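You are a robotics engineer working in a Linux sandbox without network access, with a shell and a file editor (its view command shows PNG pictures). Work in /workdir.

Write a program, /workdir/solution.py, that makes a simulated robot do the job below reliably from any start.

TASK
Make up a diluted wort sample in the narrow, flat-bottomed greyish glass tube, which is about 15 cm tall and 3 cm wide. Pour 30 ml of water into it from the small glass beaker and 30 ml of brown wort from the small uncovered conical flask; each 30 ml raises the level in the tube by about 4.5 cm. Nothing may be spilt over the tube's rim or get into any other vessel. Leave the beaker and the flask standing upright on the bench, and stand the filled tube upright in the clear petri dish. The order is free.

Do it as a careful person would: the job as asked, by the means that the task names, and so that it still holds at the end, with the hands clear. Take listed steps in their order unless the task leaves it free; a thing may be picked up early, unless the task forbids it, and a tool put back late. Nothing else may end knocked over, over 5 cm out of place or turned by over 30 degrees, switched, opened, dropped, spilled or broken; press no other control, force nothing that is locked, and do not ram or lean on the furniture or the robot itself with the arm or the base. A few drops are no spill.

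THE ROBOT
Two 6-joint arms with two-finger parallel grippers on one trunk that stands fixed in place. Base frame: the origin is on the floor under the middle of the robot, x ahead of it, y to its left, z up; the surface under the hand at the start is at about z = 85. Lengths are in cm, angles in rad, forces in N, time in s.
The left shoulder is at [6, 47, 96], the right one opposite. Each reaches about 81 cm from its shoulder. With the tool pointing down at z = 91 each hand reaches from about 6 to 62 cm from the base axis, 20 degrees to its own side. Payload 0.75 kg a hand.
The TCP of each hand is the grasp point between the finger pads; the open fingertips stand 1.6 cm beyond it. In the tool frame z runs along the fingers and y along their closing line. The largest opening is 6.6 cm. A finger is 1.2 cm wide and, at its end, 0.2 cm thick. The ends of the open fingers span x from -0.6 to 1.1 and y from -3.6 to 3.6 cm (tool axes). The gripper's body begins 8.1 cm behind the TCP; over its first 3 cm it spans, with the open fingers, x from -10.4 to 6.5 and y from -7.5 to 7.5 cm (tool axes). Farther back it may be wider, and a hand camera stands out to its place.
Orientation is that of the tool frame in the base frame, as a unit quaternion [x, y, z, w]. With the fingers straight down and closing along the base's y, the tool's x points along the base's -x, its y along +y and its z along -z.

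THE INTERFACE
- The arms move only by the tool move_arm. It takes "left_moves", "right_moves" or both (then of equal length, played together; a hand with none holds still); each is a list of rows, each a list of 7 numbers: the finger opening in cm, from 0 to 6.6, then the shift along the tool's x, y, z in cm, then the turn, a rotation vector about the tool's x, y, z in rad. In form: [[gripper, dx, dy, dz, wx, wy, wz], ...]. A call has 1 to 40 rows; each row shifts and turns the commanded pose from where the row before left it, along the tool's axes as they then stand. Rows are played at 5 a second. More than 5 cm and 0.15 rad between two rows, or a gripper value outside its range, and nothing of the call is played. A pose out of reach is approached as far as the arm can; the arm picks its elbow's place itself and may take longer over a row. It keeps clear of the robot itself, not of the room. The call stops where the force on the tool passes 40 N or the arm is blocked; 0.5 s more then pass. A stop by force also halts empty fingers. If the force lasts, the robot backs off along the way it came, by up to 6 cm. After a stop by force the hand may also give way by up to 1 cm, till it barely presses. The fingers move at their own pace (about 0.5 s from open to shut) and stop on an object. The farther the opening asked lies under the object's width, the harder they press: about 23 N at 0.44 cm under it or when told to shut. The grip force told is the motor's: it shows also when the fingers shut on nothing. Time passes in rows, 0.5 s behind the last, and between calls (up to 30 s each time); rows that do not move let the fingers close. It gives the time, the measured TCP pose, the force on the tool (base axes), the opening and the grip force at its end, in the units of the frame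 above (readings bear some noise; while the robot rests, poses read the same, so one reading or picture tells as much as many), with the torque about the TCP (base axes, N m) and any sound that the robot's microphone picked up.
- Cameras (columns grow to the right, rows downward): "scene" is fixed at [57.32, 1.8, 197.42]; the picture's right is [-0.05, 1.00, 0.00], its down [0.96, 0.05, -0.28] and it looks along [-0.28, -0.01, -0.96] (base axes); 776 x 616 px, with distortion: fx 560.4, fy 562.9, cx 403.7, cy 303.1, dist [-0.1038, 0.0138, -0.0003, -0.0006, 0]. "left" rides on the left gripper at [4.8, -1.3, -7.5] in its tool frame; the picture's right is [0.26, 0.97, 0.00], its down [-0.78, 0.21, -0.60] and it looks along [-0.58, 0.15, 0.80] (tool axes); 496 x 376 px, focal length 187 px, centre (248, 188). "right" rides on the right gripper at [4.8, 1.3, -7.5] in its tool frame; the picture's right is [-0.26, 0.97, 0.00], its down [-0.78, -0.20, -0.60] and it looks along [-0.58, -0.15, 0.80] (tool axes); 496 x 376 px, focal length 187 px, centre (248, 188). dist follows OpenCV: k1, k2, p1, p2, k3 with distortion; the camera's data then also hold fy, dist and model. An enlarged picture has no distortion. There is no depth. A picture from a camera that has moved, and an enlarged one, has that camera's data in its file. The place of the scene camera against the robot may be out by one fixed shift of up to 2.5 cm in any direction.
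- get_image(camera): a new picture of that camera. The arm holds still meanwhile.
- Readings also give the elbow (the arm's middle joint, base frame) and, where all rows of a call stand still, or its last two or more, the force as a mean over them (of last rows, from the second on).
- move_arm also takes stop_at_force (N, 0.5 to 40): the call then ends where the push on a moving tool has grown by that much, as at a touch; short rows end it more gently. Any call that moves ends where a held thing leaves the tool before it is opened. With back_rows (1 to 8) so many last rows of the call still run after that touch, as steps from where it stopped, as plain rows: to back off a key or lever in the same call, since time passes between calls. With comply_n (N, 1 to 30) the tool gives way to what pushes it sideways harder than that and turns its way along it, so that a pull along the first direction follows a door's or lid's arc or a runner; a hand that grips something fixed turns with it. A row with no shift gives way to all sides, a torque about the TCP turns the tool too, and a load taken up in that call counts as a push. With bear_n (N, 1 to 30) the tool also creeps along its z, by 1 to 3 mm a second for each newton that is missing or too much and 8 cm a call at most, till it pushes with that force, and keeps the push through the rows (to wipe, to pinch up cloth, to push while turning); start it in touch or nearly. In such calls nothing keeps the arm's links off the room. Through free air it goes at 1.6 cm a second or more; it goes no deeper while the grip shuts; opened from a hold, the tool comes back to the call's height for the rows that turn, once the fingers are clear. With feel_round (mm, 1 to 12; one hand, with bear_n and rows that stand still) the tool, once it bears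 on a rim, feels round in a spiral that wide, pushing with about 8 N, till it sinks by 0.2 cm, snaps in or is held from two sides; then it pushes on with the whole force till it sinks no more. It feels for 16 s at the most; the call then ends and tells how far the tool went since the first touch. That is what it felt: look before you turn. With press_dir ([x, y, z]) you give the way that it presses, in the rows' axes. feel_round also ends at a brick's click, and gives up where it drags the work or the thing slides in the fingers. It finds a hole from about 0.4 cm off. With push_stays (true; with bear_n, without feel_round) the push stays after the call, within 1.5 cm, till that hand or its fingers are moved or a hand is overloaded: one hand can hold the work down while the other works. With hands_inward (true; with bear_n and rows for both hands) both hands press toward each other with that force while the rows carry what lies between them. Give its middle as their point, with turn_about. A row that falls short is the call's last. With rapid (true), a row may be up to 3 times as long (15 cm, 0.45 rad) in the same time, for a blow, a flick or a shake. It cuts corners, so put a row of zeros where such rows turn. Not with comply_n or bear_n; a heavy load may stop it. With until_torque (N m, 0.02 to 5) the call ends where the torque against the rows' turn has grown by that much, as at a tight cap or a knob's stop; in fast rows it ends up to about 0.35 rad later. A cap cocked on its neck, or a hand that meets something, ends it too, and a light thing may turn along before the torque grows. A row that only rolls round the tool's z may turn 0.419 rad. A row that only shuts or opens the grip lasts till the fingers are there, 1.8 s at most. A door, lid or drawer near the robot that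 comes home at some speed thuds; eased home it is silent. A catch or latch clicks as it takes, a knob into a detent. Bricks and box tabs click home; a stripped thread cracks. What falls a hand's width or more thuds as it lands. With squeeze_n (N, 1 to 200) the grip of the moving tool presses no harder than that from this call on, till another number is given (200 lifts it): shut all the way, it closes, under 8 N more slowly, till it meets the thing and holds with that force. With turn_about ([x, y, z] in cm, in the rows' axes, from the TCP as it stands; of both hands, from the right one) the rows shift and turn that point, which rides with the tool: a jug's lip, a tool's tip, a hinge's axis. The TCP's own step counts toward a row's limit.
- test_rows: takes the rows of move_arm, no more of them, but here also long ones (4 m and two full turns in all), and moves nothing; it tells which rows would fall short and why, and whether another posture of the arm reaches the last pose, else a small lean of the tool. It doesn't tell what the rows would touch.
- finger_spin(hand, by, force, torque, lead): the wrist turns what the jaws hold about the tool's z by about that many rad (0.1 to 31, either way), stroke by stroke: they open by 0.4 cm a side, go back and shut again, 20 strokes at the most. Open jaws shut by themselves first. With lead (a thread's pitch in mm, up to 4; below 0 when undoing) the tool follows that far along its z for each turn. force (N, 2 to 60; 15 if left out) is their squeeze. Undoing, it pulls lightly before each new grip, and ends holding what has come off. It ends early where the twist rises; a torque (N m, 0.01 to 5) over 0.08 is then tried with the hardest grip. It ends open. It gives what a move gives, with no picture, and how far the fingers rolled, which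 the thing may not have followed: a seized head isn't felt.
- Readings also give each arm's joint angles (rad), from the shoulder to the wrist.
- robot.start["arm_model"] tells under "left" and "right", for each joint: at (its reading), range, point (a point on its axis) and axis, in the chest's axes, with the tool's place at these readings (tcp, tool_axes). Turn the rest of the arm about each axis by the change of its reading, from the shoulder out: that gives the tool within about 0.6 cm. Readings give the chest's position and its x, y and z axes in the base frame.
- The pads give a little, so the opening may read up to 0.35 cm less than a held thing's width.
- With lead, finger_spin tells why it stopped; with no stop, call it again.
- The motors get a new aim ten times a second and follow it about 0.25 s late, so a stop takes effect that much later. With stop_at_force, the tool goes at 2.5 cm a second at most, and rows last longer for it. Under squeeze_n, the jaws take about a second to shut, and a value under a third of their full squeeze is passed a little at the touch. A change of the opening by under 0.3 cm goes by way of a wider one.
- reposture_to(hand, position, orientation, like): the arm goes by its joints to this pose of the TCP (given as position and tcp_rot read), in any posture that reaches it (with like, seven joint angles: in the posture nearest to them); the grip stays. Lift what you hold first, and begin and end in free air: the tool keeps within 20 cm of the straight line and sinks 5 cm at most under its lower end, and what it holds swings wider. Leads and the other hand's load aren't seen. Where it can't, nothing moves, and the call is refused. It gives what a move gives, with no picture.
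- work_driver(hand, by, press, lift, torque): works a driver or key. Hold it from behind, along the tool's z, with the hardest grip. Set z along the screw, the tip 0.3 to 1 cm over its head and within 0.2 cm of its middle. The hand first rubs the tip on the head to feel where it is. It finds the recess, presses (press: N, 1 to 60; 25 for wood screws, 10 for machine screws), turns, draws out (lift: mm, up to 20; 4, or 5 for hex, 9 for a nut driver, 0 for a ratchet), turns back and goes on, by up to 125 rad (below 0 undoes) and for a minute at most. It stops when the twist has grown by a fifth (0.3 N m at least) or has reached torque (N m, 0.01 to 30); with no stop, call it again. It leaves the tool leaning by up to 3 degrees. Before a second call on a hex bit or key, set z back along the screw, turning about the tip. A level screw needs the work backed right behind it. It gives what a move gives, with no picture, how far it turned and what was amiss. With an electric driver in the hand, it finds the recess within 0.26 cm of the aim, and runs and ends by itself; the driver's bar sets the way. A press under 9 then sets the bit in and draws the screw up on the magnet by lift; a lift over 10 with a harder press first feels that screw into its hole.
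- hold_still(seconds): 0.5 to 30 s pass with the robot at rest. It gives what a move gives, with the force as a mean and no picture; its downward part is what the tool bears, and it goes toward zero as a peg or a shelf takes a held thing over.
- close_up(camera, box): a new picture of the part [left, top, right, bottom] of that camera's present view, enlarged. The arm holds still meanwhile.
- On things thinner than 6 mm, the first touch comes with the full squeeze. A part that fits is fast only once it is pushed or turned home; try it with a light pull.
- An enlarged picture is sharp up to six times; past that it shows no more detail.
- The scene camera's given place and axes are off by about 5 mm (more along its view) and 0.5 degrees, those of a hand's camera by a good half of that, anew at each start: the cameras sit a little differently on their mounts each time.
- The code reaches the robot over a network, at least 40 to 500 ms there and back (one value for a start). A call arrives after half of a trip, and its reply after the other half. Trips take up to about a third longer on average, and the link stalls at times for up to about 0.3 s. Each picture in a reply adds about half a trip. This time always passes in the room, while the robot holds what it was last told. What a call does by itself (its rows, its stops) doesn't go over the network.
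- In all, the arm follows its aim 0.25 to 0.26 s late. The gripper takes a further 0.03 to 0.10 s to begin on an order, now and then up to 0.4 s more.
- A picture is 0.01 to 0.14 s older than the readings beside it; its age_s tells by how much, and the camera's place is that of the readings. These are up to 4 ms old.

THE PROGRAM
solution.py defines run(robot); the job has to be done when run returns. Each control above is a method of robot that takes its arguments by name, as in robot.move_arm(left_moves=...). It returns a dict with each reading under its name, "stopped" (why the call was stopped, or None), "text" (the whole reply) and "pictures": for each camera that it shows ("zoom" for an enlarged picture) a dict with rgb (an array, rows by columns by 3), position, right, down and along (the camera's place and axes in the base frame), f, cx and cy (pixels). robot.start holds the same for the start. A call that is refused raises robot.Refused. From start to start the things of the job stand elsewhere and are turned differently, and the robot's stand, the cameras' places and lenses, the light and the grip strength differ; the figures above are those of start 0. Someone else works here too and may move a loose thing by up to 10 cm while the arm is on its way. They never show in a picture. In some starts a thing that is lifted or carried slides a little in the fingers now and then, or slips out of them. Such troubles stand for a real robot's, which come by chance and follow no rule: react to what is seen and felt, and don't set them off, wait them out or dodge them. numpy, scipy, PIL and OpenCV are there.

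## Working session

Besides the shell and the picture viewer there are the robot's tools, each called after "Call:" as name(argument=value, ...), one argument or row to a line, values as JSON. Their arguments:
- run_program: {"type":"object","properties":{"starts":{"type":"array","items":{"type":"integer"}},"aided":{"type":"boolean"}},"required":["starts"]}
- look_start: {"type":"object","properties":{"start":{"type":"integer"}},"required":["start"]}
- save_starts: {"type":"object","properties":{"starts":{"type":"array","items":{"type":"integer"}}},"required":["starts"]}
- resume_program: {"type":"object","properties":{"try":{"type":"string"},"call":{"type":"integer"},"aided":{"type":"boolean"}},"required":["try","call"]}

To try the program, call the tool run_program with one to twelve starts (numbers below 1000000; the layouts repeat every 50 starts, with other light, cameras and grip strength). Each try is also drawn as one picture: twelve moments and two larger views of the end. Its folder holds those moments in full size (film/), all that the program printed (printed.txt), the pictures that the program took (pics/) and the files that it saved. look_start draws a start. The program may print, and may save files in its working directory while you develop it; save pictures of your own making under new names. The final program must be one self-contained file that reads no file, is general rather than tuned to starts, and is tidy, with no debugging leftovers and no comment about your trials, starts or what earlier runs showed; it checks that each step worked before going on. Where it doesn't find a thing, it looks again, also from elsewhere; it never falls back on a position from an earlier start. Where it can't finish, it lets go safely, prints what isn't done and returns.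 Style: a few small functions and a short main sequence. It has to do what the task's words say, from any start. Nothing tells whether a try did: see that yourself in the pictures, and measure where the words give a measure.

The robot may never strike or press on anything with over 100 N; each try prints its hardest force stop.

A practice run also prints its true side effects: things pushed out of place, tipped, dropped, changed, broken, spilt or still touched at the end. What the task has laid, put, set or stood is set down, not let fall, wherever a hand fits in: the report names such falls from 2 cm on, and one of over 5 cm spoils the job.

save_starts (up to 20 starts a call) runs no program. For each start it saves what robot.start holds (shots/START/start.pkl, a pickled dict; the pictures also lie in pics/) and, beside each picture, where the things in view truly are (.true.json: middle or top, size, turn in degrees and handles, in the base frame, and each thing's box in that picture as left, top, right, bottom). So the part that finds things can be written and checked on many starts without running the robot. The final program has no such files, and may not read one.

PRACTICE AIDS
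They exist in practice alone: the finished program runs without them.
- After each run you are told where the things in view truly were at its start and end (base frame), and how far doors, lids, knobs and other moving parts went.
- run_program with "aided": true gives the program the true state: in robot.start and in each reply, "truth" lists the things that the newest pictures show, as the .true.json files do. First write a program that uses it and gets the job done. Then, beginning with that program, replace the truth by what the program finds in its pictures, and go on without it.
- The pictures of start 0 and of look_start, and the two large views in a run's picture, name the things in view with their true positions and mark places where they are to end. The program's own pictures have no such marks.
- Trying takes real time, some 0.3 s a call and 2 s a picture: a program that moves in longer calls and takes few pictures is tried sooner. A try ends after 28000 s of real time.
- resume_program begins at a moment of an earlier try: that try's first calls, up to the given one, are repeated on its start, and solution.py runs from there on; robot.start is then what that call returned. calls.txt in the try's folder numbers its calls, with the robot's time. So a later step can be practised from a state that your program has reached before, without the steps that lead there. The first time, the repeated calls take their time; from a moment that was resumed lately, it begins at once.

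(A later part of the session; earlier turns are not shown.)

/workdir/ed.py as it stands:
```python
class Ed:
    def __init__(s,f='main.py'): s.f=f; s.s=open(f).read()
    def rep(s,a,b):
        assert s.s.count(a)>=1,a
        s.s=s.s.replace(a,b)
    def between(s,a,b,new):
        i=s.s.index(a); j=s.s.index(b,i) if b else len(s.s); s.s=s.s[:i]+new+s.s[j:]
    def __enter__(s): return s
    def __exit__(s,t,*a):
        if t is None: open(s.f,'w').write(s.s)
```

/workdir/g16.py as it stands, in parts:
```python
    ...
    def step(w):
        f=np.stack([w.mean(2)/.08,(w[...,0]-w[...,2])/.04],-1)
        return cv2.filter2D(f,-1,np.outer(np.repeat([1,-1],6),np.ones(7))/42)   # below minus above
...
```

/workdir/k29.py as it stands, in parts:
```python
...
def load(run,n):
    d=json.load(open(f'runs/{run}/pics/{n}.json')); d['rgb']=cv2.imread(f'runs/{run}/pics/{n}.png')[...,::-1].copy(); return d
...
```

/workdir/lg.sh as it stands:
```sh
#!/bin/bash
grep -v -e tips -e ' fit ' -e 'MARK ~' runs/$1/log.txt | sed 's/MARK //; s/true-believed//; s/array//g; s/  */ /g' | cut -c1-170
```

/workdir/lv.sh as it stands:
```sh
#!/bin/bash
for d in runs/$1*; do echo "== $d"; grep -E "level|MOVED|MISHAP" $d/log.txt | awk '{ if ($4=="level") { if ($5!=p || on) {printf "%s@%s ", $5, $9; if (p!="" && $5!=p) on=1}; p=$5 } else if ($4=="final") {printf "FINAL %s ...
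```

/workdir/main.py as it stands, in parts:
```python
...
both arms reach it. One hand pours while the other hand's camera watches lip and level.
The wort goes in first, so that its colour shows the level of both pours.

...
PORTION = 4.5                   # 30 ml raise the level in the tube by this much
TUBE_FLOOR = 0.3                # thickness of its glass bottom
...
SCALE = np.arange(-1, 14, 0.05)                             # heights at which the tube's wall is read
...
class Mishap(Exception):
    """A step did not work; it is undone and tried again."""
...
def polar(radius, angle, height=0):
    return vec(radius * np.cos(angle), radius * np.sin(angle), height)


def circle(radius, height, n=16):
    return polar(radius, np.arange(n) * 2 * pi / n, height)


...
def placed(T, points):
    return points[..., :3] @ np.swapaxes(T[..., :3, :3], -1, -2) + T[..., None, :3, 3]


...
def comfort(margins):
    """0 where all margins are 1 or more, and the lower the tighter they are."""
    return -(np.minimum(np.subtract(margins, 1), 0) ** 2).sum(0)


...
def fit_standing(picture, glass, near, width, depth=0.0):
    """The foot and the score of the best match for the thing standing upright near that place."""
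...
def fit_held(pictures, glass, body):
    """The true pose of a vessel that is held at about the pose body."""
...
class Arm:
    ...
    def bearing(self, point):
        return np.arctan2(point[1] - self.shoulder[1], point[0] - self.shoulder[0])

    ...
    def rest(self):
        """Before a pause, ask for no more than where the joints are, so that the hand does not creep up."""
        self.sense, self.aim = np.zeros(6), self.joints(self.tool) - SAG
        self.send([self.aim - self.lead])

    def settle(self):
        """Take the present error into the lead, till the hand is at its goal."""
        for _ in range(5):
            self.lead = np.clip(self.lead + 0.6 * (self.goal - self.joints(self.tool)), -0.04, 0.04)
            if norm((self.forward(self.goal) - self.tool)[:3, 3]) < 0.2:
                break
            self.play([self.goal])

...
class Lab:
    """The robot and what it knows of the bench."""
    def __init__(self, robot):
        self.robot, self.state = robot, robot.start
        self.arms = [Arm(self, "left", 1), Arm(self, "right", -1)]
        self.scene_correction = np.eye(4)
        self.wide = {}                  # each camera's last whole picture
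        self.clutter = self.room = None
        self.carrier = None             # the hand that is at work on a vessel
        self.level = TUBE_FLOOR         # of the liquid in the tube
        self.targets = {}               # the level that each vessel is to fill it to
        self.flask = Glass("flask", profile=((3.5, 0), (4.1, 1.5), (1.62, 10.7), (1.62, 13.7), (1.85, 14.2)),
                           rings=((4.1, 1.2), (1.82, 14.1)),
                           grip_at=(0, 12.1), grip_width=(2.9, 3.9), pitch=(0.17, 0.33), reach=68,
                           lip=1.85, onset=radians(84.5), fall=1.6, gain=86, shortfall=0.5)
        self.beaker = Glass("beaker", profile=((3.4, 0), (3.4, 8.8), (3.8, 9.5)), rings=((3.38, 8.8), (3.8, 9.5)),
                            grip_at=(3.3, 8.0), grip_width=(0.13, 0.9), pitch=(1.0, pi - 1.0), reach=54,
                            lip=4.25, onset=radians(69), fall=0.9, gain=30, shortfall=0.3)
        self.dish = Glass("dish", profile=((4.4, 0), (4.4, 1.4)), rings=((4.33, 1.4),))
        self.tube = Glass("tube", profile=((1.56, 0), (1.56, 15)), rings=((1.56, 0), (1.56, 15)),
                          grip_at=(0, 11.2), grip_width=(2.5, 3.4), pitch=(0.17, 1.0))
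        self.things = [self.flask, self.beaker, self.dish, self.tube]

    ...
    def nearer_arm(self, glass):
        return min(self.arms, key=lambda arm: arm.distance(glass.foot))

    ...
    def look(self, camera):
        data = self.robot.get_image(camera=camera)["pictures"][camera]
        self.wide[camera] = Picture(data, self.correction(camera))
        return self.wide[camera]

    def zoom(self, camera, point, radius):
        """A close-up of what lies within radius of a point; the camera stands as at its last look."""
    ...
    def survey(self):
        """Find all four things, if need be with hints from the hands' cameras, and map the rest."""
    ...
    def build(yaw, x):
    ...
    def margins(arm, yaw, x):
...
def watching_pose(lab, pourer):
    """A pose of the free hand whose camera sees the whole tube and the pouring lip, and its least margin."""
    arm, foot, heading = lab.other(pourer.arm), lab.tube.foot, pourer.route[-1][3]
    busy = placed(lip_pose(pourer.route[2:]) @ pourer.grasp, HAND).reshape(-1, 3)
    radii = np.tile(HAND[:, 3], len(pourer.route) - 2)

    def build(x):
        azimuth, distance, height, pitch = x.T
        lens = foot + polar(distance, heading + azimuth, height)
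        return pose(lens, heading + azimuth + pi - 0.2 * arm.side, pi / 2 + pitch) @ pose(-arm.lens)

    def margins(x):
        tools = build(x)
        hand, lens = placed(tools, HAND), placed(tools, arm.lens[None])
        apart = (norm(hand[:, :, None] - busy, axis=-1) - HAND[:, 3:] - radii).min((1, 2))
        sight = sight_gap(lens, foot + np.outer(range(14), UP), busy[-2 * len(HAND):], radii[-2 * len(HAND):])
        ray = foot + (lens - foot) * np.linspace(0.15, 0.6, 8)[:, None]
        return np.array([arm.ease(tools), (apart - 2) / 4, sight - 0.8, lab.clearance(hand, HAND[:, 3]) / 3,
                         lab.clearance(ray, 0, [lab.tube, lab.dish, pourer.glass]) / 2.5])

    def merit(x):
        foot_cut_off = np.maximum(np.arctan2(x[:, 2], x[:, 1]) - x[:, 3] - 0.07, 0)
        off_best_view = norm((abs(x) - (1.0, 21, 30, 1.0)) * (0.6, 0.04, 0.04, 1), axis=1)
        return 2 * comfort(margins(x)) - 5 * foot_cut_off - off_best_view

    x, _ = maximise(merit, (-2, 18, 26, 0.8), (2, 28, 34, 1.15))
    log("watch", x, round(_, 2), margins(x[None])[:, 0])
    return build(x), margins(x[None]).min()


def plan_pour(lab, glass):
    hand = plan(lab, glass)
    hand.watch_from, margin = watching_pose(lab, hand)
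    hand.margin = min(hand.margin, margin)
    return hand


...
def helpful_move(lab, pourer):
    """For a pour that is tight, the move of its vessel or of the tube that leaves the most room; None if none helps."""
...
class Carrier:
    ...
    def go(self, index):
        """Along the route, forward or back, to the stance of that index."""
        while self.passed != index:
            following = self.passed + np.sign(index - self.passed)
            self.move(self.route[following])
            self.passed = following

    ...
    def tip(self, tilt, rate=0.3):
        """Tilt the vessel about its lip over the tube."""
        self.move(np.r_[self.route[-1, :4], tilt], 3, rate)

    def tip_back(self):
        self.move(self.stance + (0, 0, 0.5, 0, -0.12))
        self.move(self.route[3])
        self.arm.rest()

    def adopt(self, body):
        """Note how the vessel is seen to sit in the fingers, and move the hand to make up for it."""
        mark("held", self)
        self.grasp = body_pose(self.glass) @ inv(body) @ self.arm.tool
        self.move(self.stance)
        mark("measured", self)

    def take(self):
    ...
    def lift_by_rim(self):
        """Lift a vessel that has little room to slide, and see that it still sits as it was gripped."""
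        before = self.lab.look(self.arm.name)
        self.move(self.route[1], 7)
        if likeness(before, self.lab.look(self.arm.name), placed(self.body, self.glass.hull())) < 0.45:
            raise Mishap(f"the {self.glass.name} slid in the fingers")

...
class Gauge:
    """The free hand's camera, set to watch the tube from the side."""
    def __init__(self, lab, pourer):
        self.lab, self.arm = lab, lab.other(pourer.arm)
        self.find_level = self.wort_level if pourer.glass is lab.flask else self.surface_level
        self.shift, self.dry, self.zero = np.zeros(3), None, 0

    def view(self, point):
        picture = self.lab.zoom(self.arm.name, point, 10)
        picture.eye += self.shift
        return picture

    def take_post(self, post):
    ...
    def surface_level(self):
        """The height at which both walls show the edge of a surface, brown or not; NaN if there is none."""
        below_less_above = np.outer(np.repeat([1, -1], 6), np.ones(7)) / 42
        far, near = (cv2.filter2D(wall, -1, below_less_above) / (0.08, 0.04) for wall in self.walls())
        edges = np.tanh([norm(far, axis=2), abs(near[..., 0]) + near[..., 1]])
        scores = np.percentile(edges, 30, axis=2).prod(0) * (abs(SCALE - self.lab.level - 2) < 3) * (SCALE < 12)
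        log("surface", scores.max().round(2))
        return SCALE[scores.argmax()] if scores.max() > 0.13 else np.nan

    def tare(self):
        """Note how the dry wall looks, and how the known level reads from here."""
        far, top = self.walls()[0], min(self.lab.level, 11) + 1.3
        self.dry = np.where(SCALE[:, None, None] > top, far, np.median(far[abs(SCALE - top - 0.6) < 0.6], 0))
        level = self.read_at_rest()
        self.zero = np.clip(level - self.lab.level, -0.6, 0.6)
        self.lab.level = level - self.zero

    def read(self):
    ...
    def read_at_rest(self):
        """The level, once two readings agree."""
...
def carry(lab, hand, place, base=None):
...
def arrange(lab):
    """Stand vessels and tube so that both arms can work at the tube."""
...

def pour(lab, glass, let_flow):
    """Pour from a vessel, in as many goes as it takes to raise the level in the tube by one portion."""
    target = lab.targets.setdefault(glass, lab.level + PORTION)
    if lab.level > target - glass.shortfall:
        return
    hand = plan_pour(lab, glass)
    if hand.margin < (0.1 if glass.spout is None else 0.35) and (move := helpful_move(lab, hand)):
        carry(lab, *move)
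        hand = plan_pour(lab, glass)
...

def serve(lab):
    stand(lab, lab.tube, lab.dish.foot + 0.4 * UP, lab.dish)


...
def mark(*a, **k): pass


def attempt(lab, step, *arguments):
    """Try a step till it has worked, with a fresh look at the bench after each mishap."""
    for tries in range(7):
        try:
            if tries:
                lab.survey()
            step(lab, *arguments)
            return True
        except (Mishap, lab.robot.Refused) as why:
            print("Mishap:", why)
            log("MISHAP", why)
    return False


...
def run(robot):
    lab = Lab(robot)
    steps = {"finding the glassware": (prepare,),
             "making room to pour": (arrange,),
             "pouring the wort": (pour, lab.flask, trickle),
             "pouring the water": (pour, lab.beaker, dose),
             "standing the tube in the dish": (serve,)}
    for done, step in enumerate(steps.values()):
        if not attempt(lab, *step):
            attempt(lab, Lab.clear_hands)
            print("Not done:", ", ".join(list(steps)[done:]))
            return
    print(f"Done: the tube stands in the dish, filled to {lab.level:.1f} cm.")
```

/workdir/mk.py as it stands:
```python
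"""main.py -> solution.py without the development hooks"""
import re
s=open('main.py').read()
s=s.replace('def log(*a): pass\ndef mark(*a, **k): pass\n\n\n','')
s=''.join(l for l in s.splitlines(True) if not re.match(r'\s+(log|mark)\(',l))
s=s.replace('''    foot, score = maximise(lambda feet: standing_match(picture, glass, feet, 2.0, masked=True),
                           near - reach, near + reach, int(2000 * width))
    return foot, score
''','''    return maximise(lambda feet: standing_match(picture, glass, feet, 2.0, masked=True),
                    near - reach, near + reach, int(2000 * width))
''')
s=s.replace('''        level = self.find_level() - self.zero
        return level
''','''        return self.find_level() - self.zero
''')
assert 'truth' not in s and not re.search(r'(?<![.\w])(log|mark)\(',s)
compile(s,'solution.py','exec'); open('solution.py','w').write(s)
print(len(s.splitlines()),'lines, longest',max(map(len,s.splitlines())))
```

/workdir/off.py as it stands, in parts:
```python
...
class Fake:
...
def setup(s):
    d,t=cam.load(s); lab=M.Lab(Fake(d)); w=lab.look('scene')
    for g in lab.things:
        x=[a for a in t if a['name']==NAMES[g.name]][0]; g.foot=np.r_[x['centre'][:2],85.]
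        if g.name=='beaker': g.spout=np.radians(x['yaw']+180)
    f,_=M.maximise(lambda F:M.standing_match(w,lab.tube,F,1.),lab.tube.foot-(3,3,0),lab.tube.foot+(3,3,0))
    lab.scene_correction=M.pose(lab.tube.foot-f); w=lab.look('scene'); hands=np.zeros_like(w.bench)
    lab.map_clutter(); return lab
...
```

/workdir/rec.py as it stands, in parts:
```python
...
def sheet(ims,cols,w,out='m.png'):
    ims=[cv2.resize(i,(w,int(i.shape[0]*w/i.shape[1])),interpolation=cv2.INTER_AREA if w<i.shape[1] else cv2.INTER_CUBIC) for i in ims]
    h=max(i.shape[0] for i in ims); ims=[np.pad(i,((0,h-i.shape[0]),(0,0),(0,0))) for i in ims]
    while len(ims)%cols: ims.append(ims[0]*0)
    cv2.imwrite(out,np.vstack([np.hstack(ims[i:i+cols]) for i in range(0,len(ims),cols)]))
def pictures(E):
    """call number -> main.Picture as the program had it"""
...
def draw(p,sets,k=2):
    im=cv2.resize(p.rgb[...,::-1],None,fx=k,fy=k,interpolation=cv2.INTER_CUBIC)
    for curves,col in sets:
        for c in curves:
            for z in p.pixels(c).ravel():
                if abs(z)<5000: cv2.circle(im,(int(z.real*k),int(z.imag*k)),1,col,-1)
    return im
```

View /workdir/m.png

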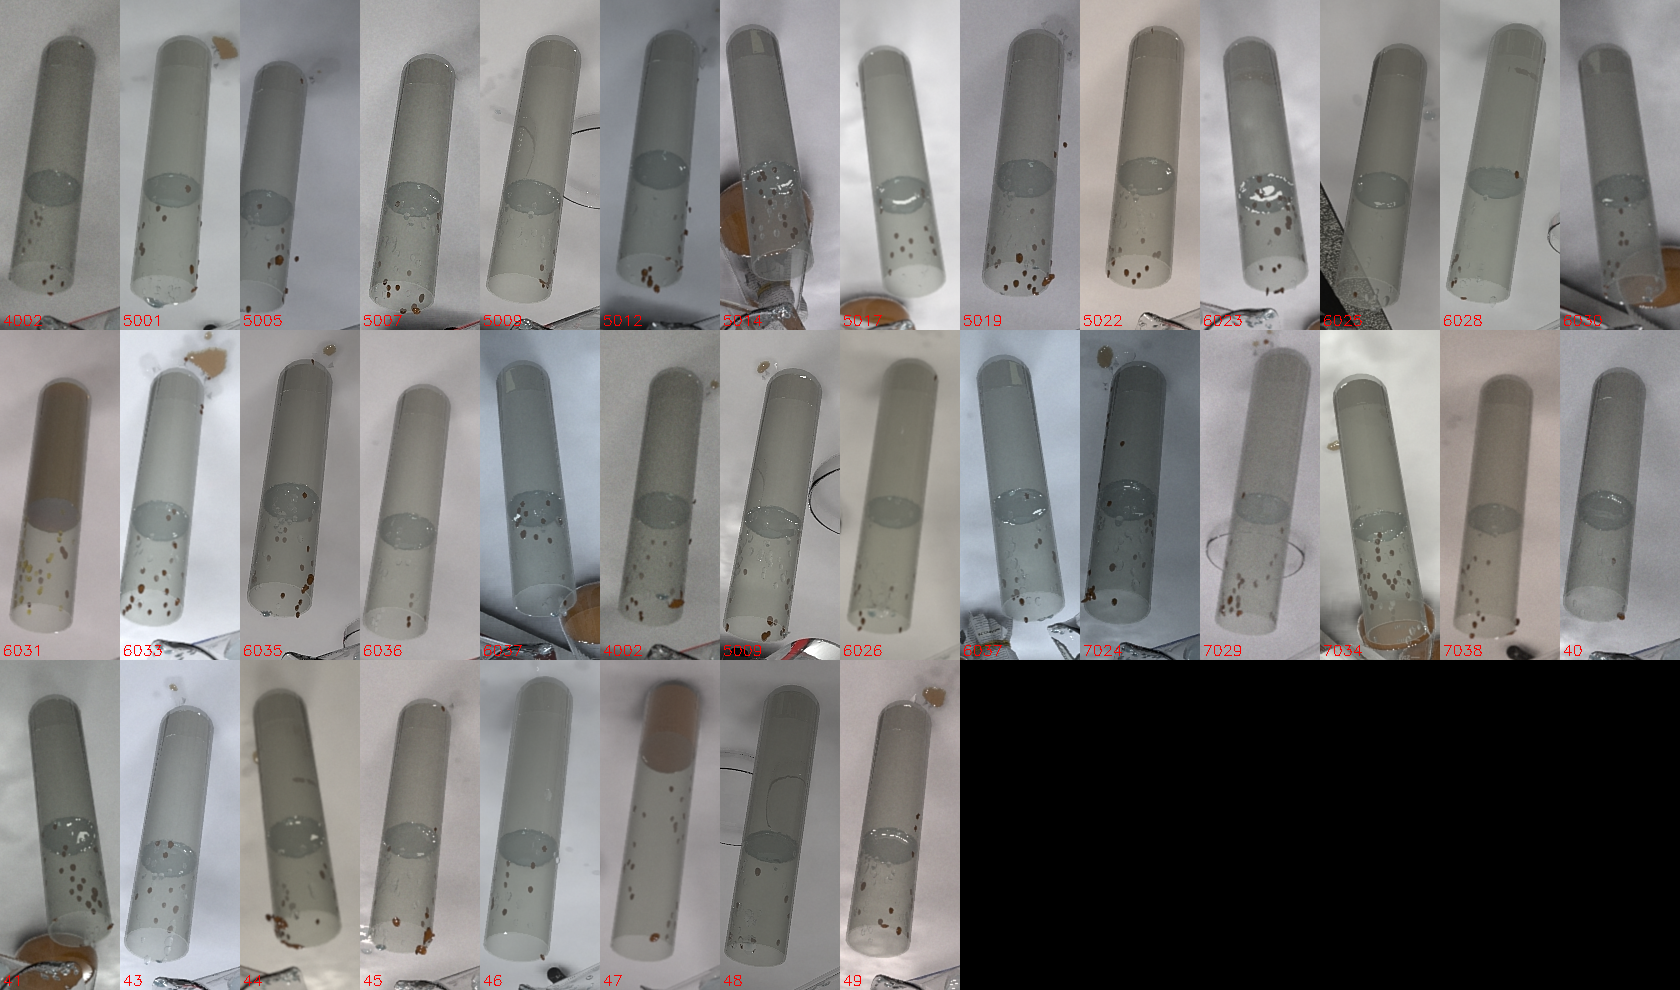

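```bash
cd /workdir && python3 - <<'E'
from ed import Ed
with Ed() as e:
    e.rep('''(abs(SCALE - self.lab.level - 2) < 3) * (SCALE < 12)''','''(SCALE > self.lowest) * (SCALE < min(self.lab.level + 5, 12))''')
    e.rep('''        scores = np.percentile(edges, 30, axis=2).prod(0) * (SCALE > self.lowest) * (SCALE < min(self.lab.level + 5, 12))
''','''        possible = (SCALE > self.lab.level - self.may_sink) & (SCALE < min(self.lab.level + 5, 12))
        scores = np.percentile(edges, 30, axis=2).prod(0) * possible
''')
    e.rep('''        self.shift, self.dry, self.zero = np.zeros(3), None, 0
''','''        self.shift, self.dry, self.zero = np.zeros(3), None, 0
        self.may_sink = 3.5             # since the level was last read, foam may have settled
''')
    e.rep('''        self.zero = np.clip(level - self.lab.level, -0.6, 0.6)
        self.lab.level = level - self.zero
''','''        self.zero = level - self.lab.level if abs(level - self.lab.level) < 0.6 else 0
        self.lab.level, self.may_sink = level - self.zero, 1
''')
    e.rep('''and how the known level reads from here."""''','''and how the level reads from here; if that is far off, it has changed."""''')
    e.rep('''        self.targets = {}               # the level that each vessel is to fill it to
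''','''        self.wort = None                # its level when the first water went in
        self.posts = []                 # from where the pour at hand has been watched
''')
    e.rep('''        self.lab.look(self.arm.name)
        seen, score = fit_standing(self.view(tube.foot''','''        self.lab.posts.append(self.lab.look(self.arm.name).eye)
        seen, score = fit_standing(self.view(tube.foot''')
    e.rep('''        return 2 * comfort(margins(x)) - 5 * foot_cut_off - off_best_view
''','''        lens = placed(build(x), arm.lens[None])[:, 0]
        tried = sum(0.6 * np.exp(-(norm(lens - post, axis=1) / 9) ** 2) for post in lab.posts[-3:])
        return 2 * comfort(margins(x)) - 5 * foot_cut_off - off_best_view - tried
''')
    e.rep('''and the pouring lip, and its least margin."""''','''and the pouring lip, and its least margin.
    If a pour has to be begun again, it is watched from elsewhere."""''')
    e.between('''def pour(lab, glass, let_flow):''','''def serve(lab):''','''def bring_over(lab, glass):
    """Hold a vessel ready over the tube, with the other hand watching. Gives the Carrier and the Gauge."""
    hand = plan_pour(lab, glass)
    if hand.margin < (0.1 if glass.spout is None else 0.35) and (move := helpful_move(lab, hand)):
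        carry(lab, *move)
        hand = plan_pour(lab, glass)
    gauge = Gauge(lab, hand)
    hand.take()
    hand.go(2)
    hand.arm.rest()
    gauge.take_post(hand.watch_from)
    hand.go(3)
    hand.arm.settle()
    hand.arm.rest()
    gauge.tare()
    middle = hand.stance[:3] - polar(5, hand.stance[3])
    hand.adopt(fit_held([gauge.view(middle), lab.zoom("scene", middle, 10)], glass, hand.body))
    return hand, gauge


def pour(hand, gauge, let_flow, target):
    """Pour in as many goes as it takes to bring the level to the target, and stand the vessel back."""
    lab, glass = hand.lab, hand.glass
    tilt = glass.onset - 0.1
    for _ in range(8):
        if lab.level > target - glass.shortfall:
            lab.posts.clear()
            return lab.survey()
        hand.tip(tilt)
        hand.arm.settle()
        let_flow(hand, gauge, target)
        tilt = hand.stance[4] - 0.4 / glass.gain
        hand.tip_back()
        lab.level = gauge.read_at_rest()
        mark("final level %.2f" % (lab.level + gauge.zero), hand, seen=lab.tube.foot - gauge.shift)
    raise Mishap(f"too little has come from the {glass.name}")


def lacks(lab, glass, start):
    return lab.level <= start + PORTION - glass.shortfall


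def add_wort(lab):
    if lacks(lab, lab.flask, TUBE_FLOOR):
        pour(*bring_over(lab, lab.flask), trickle, TUBE_FLOOR + PORTION)


def add_water(lab):
    """Add the water, once the wort is seen to be at its mark with its foam gone."""
    if lab.wort is None:
        add_wort(lab)
    elif not lacks(lab, lab.beaker, lab.wort):
        return
    hand, gauge = bring_over(lab, lab.beaker)
    if lab.wort is None:
        if lacks(lab, lab.flask, TUBE_FLOOR):
            raise Mishap("the wort has settled short of its mark")
        lab.wort = lab.level
    pour(hand, gauge, dose, lab.wort + PORTION)


''')
    e.rep('(pour, lab.flask, trickle)','add_wort'); e.rep('(pour, lab.beaker, dose)','add_water')
    e.rep('(prepare,)','prepare'); e.rep('(arrange,)','arrange'); e.rep('(serve,)','serve'); e.rep('attempt(lab, *step)','attempt(lab, step)')
    e.rep('def attempt(lab, step, *arguments):','def attempt(lab, step):'); e.rep('step(lab, *arguments)\n            return','step(lab)\n            return')
    e.rep("The wort goes in first, so that its colour shows the level of both pours.","The wort goes in first, and its level is read again before the water follows.")
E
cat > k37.py <<'E'
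import pickle,re,numpy as np
from main import *
D=pickle.load(open('walls3.pkl','rb')); t={};R=[]
for d,n,lv,W in D:
    if lv!=lv: continue
    t.setdefault(d,lv)
    warm=np.median(W[1][(SCALE>1)&(SCALE<3.5),:,1])-np.median(W[0][(SCALE>11.5),:,1])
    R.append((lv-t[d],(lv-t[d])/(t[d]-.3),warm))
R=np.array(R)
for lo in np.arange(-.05,1.3,.1):
    q=R[(R[:,1]>=lo)&(R[:,1]<lo+.1)]
    if len(q): print(round(lo+.05,1),len(q),'brown share',(q[:,2]>.15).mean().round(2))
E
python3 k37.py; grep -n "targets" main.py
```

```text
0.0 143 brown share 0.97
0.1 4 brown share 0.5
0.2 6 brown share 0.0
0.3 36 brown share 0.0
0.4 50 brown share 0.0
0.5 33 brown share 0.0
0.6 12 brown share 0.0
0.7 10 brown share 0.0
0.8 32 brown share 0.0
0.9 78 brown share 0.0
1.0 73 brown share 0.0
1.1 58 brown share 0.0
1.2 22 brown share 0.0
1.3 2 brown share 0.0
156:def sight_gap(eye, targets, centres, radii):
157:    """By how much the lines of sight from eye to the targets miss a set of balls."""
158:    ray = (targets - eye)[..., :, None, :]
```

```bash
cd /workdir && cp main.py main_v20.py && cat > solution.py <<'E'
import sys,os; sys.path.insert(0,'/workdir')
import harness
M=harness.main
def run(robot):
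    if os.getcwd().endswith('47'):
        pour=M.pour; first=[1]
        def short(hand,gauge,flow,target):
            if first:
                first.pop(); pour(hand,gauge,flow,3.4); hand.lab.level=5.6
            else: pour(hand,gauge,flow,target)
        M.pour=short
    harness.run(robot,None,True)
E
cp solution.py foam_solution.py
cat > k38.py <<'E'
"""offline: crowded layouts with random spouts; how tight do the final plans get"""
import sys,numpy as np,time,main_v20 as M
sys.modules['main']=M
import off
from numpy.linalg import norm
for s in map(int,sys.argv[1:]):
    lab=off.setup(s%100); o=[]; rg=np.random.default_rng(s); t=time.time()
    lab.beaker.spout=lab.nearer_arm(lab.beaker).bearing(lab.beaker.foot)+np.pi+rg.uniform(-.7,.7)
    def carry(lab,c,P,base=None):
        g=c.glass; o.append(f'{g.name}->{P[:2].round()} {c.margin:.2f}'); g.foot=P
        if g.spout is not None: g.spout+=c.route[-1,3]-c.route[0,3]
    M.carry=carry; M.arrange(lab)
    for g in (lab.flask,lab.beaker):
        c=M.plan_pour(lab,g)
        if c.margin<(.1 if g.spout is None else .35):
            o.append(f'(tight {c.margin:.2f})'); m=M.helpful_move(lab,c)
            if m: carry(lab,*m); c=M.plan_pour(lab,g)
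        o.append(f'POUR {g.name} {c.margin:.2f}')
    M.serve(lab); print(s,round(time.time()-t),'; '.join(o),flush=True)
E
export OMP_NUM_THREADS=1 OPENBLAS_NUM_THREADS=1; nohup nice -n 19 timeout 700 python3 k38.py 41 44 23 34 2 30 31 38 7 9 > o1.txt 2>&1 &
nohup nice -n 19 timeout 700 python3 k38.py 142 49 47 43 45 37 36 46 48 40 > o2.txt 2>&1 &
```

```text
(no output)
```

Call:
run_program(
  starts=[42,47],
  aided=true,
)

```text
start 42: the program ran to its end; ended at 699 s after 352 calls; force stops 0; side effects: none; picture: runs/050_start42/film.png
truly, at the start (base frame, cm): small beaker middle [34.6, 2.6, 89.8], turned -51.0 degrees; comparison tube middle [49.5, 10.4, 92.5], turned 178.0 degrees; culture bench top [55.0, -35.0, 85.0], turned -180.0 degrees; small wort flask middle [40.2, 25.2, 92.1], turned 171.0 degrees; petri dish middle [46.9, -17.1, 85.7], turned -105.0 degrees; paper cover middle [47.2, 48.0, 101.0], turned -177.0 degrees; paper cover middle [35.5, 64.6, 101.3], turned -177.0 degrees; paper cover middle [47.1, 59.5, 100.9], turned -155.0 degrees; paper cover middle [39.3, 37.3, 89.3], turned 180.0 degrees; large wort flask middle [47.2, 48.0, 93.8], turned -177.0 degrees; thin glass rod middle [56.9, -60.8, 109.2], turned 180.0 degrees; large wort flask middle [35.5, 64.6, 93.8], turned -177.0 degrees; large water flask middle [47.1, 59.5, 93.8], turned -155.0 degrees; indicator flask middle [56.4, -61.0, 104.5], turned 180.0 degrees; hot plate dial middle [44.4, -68.5, 93.1], turned to 0.0 degrees (shut 0.0, open 270.0); bath lid middle [64.8, 52.1, 104.4], turned -160.0 degrees
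truly, at the end (base frame, cm): small beaker middle [37.0, 15.3, 89.8], turned 79.0 degrees; comparison tube middle [47.3, -17.5, 92.9], turned 139.0 degrees; culture bench top [55.0, -35.0, 85.0], turned -180.0 degrees; small wort flask middle [40.7, 25.2, 92.1], turned 169.0 degrees; petri dish middle [46.9, -17.1, 85.7], turned -105.0 degrees; paper cover middle [39.3, 37.3, 89.3], turned 180.0 degrees; paper cover middle [47.2, 48.0, 101.0], turned -177.0 degrees
truly, parts that move: hot plate dial turns from 0 (shut) to 270 (open) degrees: 0 at the start, 0 to 0 on the way, 0 at the end; bath temperature dial turns from 0 (shut) to 300 (open) degrees: 0 at the start, 0 to 0 on the way, 0 at the end; bath power button slides from 0 (shut) to 2 (open) mm: -0 at the start, -0 to -0 on the way, -0 at the end; second bench drawer slides from 0 (shut) to 360 (open) mm: 30 at the start, 30 to 30 on the way, 30 at the end
Done: the tube stands in the dish, filled to 10.0 cm.

start 47: the program ran to its end; ended at 823 s after 502 calls; force stops 0; side effects: none; picture: runs/050_start47/film.png
truly, at the start (base frame, cm): small beaker middle [31.3, -6.3, 89.8], turned 175.0 degrees; comparison tube middle [51.1, 12.3, 92.5], turned 76.0 degrees; culture bench top [55.0, -35.0, 85.0], turned 180.0 degrees; small wort flask middle [42.2, 18.5, 92.1], turned 103.0 degrees; petri dish middle [58.8, -21.6, 85.7], turned -113.0 degrees; paper cover middle [47.2, 48.0, 101.0], turned -177.0 degrees; paper cover middle [35.5, 64.6, 101.3], turned -177.0 degrees; paper cover middle [47.1, 59.5, 100.9], turned -156.0 degrees; paper cover middle [39.3, 37.3, 89.3], turned 180.0 degrees; large wort flask middle [47.2, 48.0, 93.8], turned -177.0 degrees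; large wort flask middle [35.5, 64.6, 93.8], turned -177.0 degrees; large water flask middle [47.1, 59.5, 93.8], turned -156.0 degrees; paper cover middle [47.4, 72.5, 100.9], turned -157.0 degrees; bath lid middle [64.8, 52.1, 104.4], turned -160.0 degrees; bath ring middle [64.8, 52.1, 103.2], turned 180.0 degrees; bath lid middle [64.8, 34.5, 104.4], turned -126.0 degrees
truly, at the end (base frame, cm): small beaker middle [31.9, -6.7, 89.8], turned 159.0 degrees; comparison tube middle [59.0, -21.4, 92.9], turned -39.0 degrees; culture bench top [55.0, -35.0, 85.0], turned 180.0 degrees; small wort flask middle [42.7, 18.5, 92.1], turned 103.0 degrees; petri dish middle [58.8, -21.6, 85.7], turned -113.0 degrees; paper cover middle [39.3, 37.3, 89.3], turned 180.0 degrees; paper cover middle [47.2, 48.0, 101.0], turned -177.0 degrees
truly, parts that move: bath temperature dial turns from 0 (shut) to 300 (open) degrees: 0 at the start, 0 to 0 on the way, 0 at the end; bath power button slides from 0 (shut) to 2 (open) mm: -0 at the start, -0 to -0 on the way, -0 at the end; second bench drawer slides from 0 (shut) to 360 (open) mm: 30 at the start, 30 to 30 on the way, 30 at the end
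Mishap: the wort has settled short of its mark
Done: the tube stands in the dish, filled to 9.4 cm.
```

```bash
cd /workdir; cat o1.txt o2.txt; bash lv.sh 050 | cut -c1-220; for r in 42 47; do bash lg.sh 050_start$r | grep -e option -e EXC -e Trace -e 'gripped' ; done; grep -h -B1 'MARK hover' runs/050_start47/log.txt | grep watch
```

```text
Traceback (most recent call last):
  File "/workdir/k38.py", line 7, in <module>
    lab=off.setup(s%100); o=[]; rg=np.random.default_rng(s); t=time.time()
  File "/workdir/off.py", line 8, in setup
    d,t=cam.load(s); lab=M.Lab(Fake(d)); w=lab.look('scene')
        ~~~~~~~~^^^
  File "/workdir/cam.py", line 10, in load
    d=pickle.load(open(f'shots/{s}/start.pkl','rb'))
                  ~~~~^^^^^^^^^^^^^^^^^^^^^^^^^^^^^
FileNotFoundError: [Errno 2] No such file or directory: 'shots/41/start.pkl'
Traceback (most recent call last):
  File "/workdir/k38.py", line 7, in <module>
    lab=off.setup(s%100); o=[]; rg=np.random.default_rng(s); t=time.time()
  File "/workdir/off.py", line 8, in setup
    d,t=cam.load(s); lab=M.Lab(Fake(d)); w=lab.look('scene')
        ~~~~~~~~^^^
  File "/workdir/cam.py", line 10, in load
    d=pickle.load(open(f'shots/{s}/start.pkl','rb'))
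                  ~~~~^^^^^^^^^^^^^^^^^^^^^^^^^^^^^
FileNotFoundError: [Errno 2] No such file or directory: 'shots/42/start.pkl'
== runs/050_start42
0.30@70.9 0.75@81.6 0.95@81.9 1.85@82.5 2.15@83.0 2.80@83.2 3.45@84.0 4.15@84.0 4.55@84.1 4.95@71.3 4.90@71.3 FINAL 4.90
5.60@55.9 8.20@55.7 8.15@55.7 FINAL 8.15
9.95@56.0 9.75@55.9 10.00@55.9 10.00@55.9 FINAL 10.00
== runs/050_start47
0.30@70.3 1.15@84.1 2.00@84.4 2.30@85.0 2.90@85.0 3.25@71.1 3.20@71.0 FINAL 3.20
3.05@55.8 #223 t=407 MISHAP the wort has settled short of its mark
3.45@71.4 3.45@71.5 3.40@78.7 3.40@79.5 3.40@79.6 3.45@79.9 3.40@80.4 3.40@80.9 3.45@80.9 3.40@81.2 3.40@81.8 3.40@82.0 3.40@82.4 3.40@82.8 3.45@83.0 3.40@83.2 3.40@83.7 3.45@83.9 3.40@84.7 3.25@84.7 3.35@84.7 3.50@84.9 
4.85@55.4 7.25@56.1 7.25@56.1 FINAL 7.25
8.75@56.0 FINAL 8.75
9.40@55.9 FINAL 9.40
#76 t=242 gripped tube w=3.02 tilt 0.2 true 3 [-0.18 -0.38 0.07] lag [-0. -0.2 0.03]
#111 t=299 gripped flask w=3.38 tilt 0.2 true 1 [-0.1 -0.51 0.1 ] lag [-0.06 0.07 -0.1 ]
#192 t=394 option beaker [37. 4.5 85. ] 0.64 0.88 -0.57
#192 t=394 option beaker [36. 15. 85.] 0.35 0.95 0.53
#192 t=394 option beaker [36. 10. 85.] 0.32 0.97 0.39
#192 t=394 option beaker [42. 4. 85.] 0.22 0.82 -0.09
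#192 t=394 option beaker [ 42. -30. 85.] 1.19 0.86 -5.0
#192 t=394 option beaker [ 47. -30. 85.] 1.16 0.89 -5.0
#192 t=394 option beaker [ 39. -26. 85.] 1.15 0.89 -5.0
#192 t=394 option beaker [ 52. -30. 85.] 1.15 0.89 -4.95
#192 t=394 option tube [44.77 12.05 85. ] 1.41 1.13 -0.09
#192 t=394 option tube [39.5 13.5 85. ] 0.96 0.96 0.39
#192 t=394 option tube [45.5 7. 85. ] 0.88 0.93 -0.37
#192 t=394 option tube [47.5 16.5 85. ] 0.79 0.94 -0.36
#203 t=444 gripped beaker w=0.40 tilt 0.7 true 1 [ 0.14 -0.23 0.04] lag [-0.05 -0.27 0.07]
#238 t=504 gripped beaker w=0.54 tilt 0.4 true 1 [-0.3 -0.15 0.33] lag [-0.12 -0.07 -0.2 ]
#325 t=658 gripped tube w=3.10 tilt 0.5 true 2 [ 0.04 -0.44 0.18] lag [-0.08 0.03 -0.08]
#65 t=185 gripped tube w=2.94 tilt 0.4 true 0 [-0.32 -0.08 0.16] lag [ 0.02 0.03 -0.16]
#101 t=248 gripped flask w=3.25 tilt 0.1 true 0 [-0.28 0.01 0.18] lag [ 0.03 0.08 -0.18]
#201 t=375 gripped beaker w=0.34 tilt 0.4 true 0 [-0.24 -0.42 0.26] lag [ 0.11 -0.13 -0.21]
#260 t=476 gripped flask w=3.27 tilt 0.3 true 0 [-0.34 0.1 0.21] lag [-0. 0.09 -0.21]
#379 t=614 gripped beaker w=0.41 tilt 0.0 true 1 [-0.38 -0.27 0.12] lag [ 0.06 0.02 -0.07]
#469 t=780 gripped tube w=2.92 tilt 0.2 true 1 [-0.32 -0.06 0.15] lag [ 0. 0.07 -0.15]
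#94 t=227 watch [ 0.83 21.27 28.94  1.  ] -0.12 [0.92 1.93 1.54 3.38 4.38]
#193 t=356 watch [-1.57 25.75 26.02  0.88] -0.45 [0.94 1.   3.17 4.04 9.19]
#250 t=452 watch [ 0.83 21.41 28.84  0.99] -0.13 [0.92 2.18 1.55 3.41 4.26]
#370 t=594 watch [-1.62 26.5  26.18  0.89] -0.47 [0.95 0.98 3.15 4.07 9.2 ]
```

```bash
cd /workdir && cat > k39.py <<'E'
import rec,numpy as np,main as M
from main import *
E=rec.load('runs/050_start42'); P=rec.pictures(E); ims=[]
print('wall',round(sum(e.get('wall',0) for e in E)))
L=[e for e in E if e['call']=='mark' and e['mark'].startswith('level') and e['n'] in P]
f=[e for e in L if e['glass']=='flask']; b=[e for e in L if e['glass']=='beaker']
for e in (f[-1],b[0],b[-1]):
    p=P[e['n']](); lv=float(e['mark'].split()[1]); s=e['seen']; print(lv,s,e['truth']['tube']['centre'])
    ims.append(rec.draw(p,[([s+circle(1.56,h,40) for h in (0,15)],(0,255,0)),([s+circle(1.45,lv,24)],(0,0,255))])[:,250:750])
rec.sheet(ims,3,500)
E
python3 k39.py; python3 mk.py; grep -c . solution.py; sed -n '/^def helpful_move/,/^# ---/p' solution.py
```

```text
wall 1378
4.9 [44.63 13.97 85.32] [44.0, 12.3, 92.5]
5.6 [44.27 14.48 84.2 ] [44.0, 12.3, 92.5]
10.0 [44.27 14.48 84.2 ] [44.0, 12.3, 92.5]
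1256 lines, longest 120
1027
def helpful_move(lab, pourer):
    """For a pour that is tight, the move of its vessel or of the tube that leaves the most room; None if none helps."""
    glass, both = pourer.glass, [(arm, 74) for arm in lab.arms]
    options = [(glass, [(pourer.arm, glass.reach - 5)]), (glass, [(lab.other(pourer.arm), glass.reach - 5)]),
               (lab.tube, both + [(pourer.arm, glass.reach)])]
    best, best_margin = None, pourer.margin + 0.15
    for thing, reaches in options:
        present = thing.foot, thing.spout
        for place, merit in handy_places(lab, thing, reaches, 4):
            if best_margin < 0.6 and merit > -0.5 and (mover := plan(lab, thing, place)).margin > best_margin:
                turn = mover.route[-1, 3] - mover.route[0, 3]
                thing.foot, thing.spout = place, None if thing.spout is None else thing.spout + turn
                margin = min(mover.margin, plan_pour(lab, glass).margin)
                thing.foot, thing.spout = present
                if margin > best_margin:
                    best, best_margin = (mover, place), margin
    return best


# ---------------------------------------------------------------- handling
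```

View /workdir/m.png

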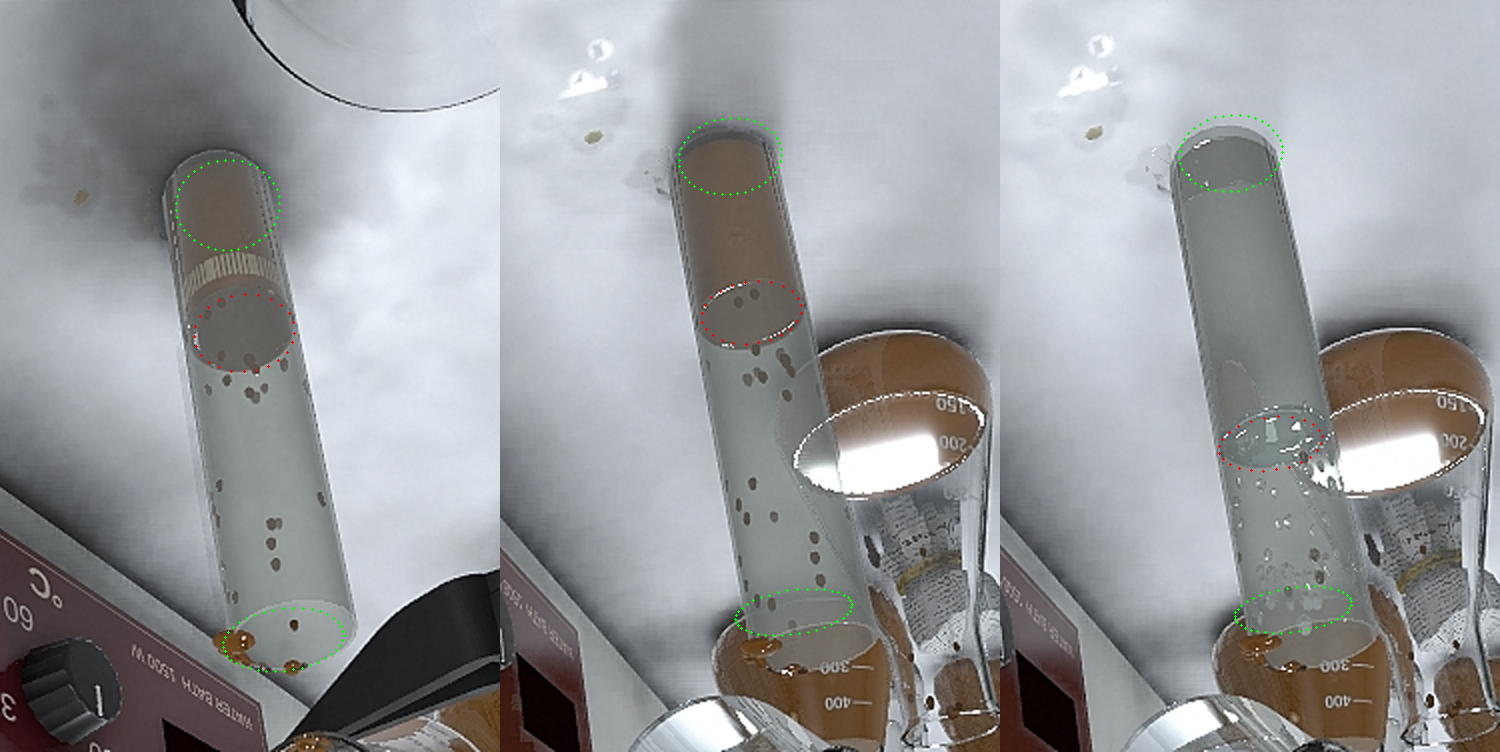

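```bash
cd /workdir && python3 - <<'E'
from ed import Ed
with Ed() as e:
    e.rep('''        if lacks(lab, lab.flask, TUBE_FLOOR):
            raise Mishap("the wort has''','''        if lacks(lab, lab.flask, TUBE_FLOOR) and lab.may_top_up:
            lab.may_top_up = False
            raise Mishap("the wort has''')
    e.rep('''        self.posts = []  ''','''        self.may_top_up = True          # the flask is fetched once more if the wort is seen to have settled
        self.posts = []  ''')
E
cp main.py main_v21.py; python3 mk.py; python3 -c "
import solution as S,off,cam
l=S.Lab(off.Fake(cam.load(0)[0])); print(l.may_top_up,l.wort,S.lacks(l,l.flask,.3))"; sed -n '/^def lacks/,$p' solution.py; ls runs | grep -E 'start(8142|8147|8100|8104|8108|8111|8116|8120|8127|8132)$'; pgrep -fa k38
```

```text
1258 lines, longest 120
True None True
def lacks(lab, glass, start):
    return lab.level <= start + PORTION - glass.shortfall


def add_wort(lab):
    if lacks(lab, lab.flask, TUBE_FLOOR):
        pour(*bring_over(lab, lab.flask), trickle, TUBE_FLOOR + PORTION)


def add_water(lab):
    """Add the water, once the wort is seen to be at its mark with its foam gone."""
    if lab.wort is None:
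        add_wort(lab)
    elif not lacks(lab, lab.beaker, lab.wort):
        return
    hand, gauge = bring_over(lab, lab.beaker)
    if lab.wort is None:
        if lacks(lab, lab.flask, TUBE_FLOOR) and lab.may_top_up:
            lab.may_top_up = False
            raise Mishap("the wort has settled short of its mark")
        lab.wort = lab.level
    pour(hand, gauge, dose, lab.wort + PORTION)


def serve(lab):
    stand(lab, lab.tube, lab.dish.foot + 0.4 * UP, lab.dish)


def attempt(lab, step):
    """Try a step till it has worked, with a fresh look at the bench after each mishap."""
    for tries in range(7):
        try:
            if tries:
                lab.survey()
            step(lab)
            return True
        except (Mishap, lab.robot.Refused) as why:
            print("Mishap:", why)
    return False


def prepare(lab):
    lab.clear_hands()
    calibrate(lab)
    lab.survey()


def run(robot):
    lab = Lab(robot)
    steps = {"finding the glassware": prepare,
             "making room to pour": arrange,
             "pouring the wort": add_wort,
             "pouring the water": add_water,
             "standing the tube in the dish": serve}
    for done, step in enumerate(steps.values()):
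        if not attempt(lab, step):
            attempt(lab, Lab.clear_hands)
            print("Not done:", ", ".join(list(steps)[done:]))
            return
    print(f"Done: the tube stands in the dish, filled to {lab.level:.1f} cm.")
```

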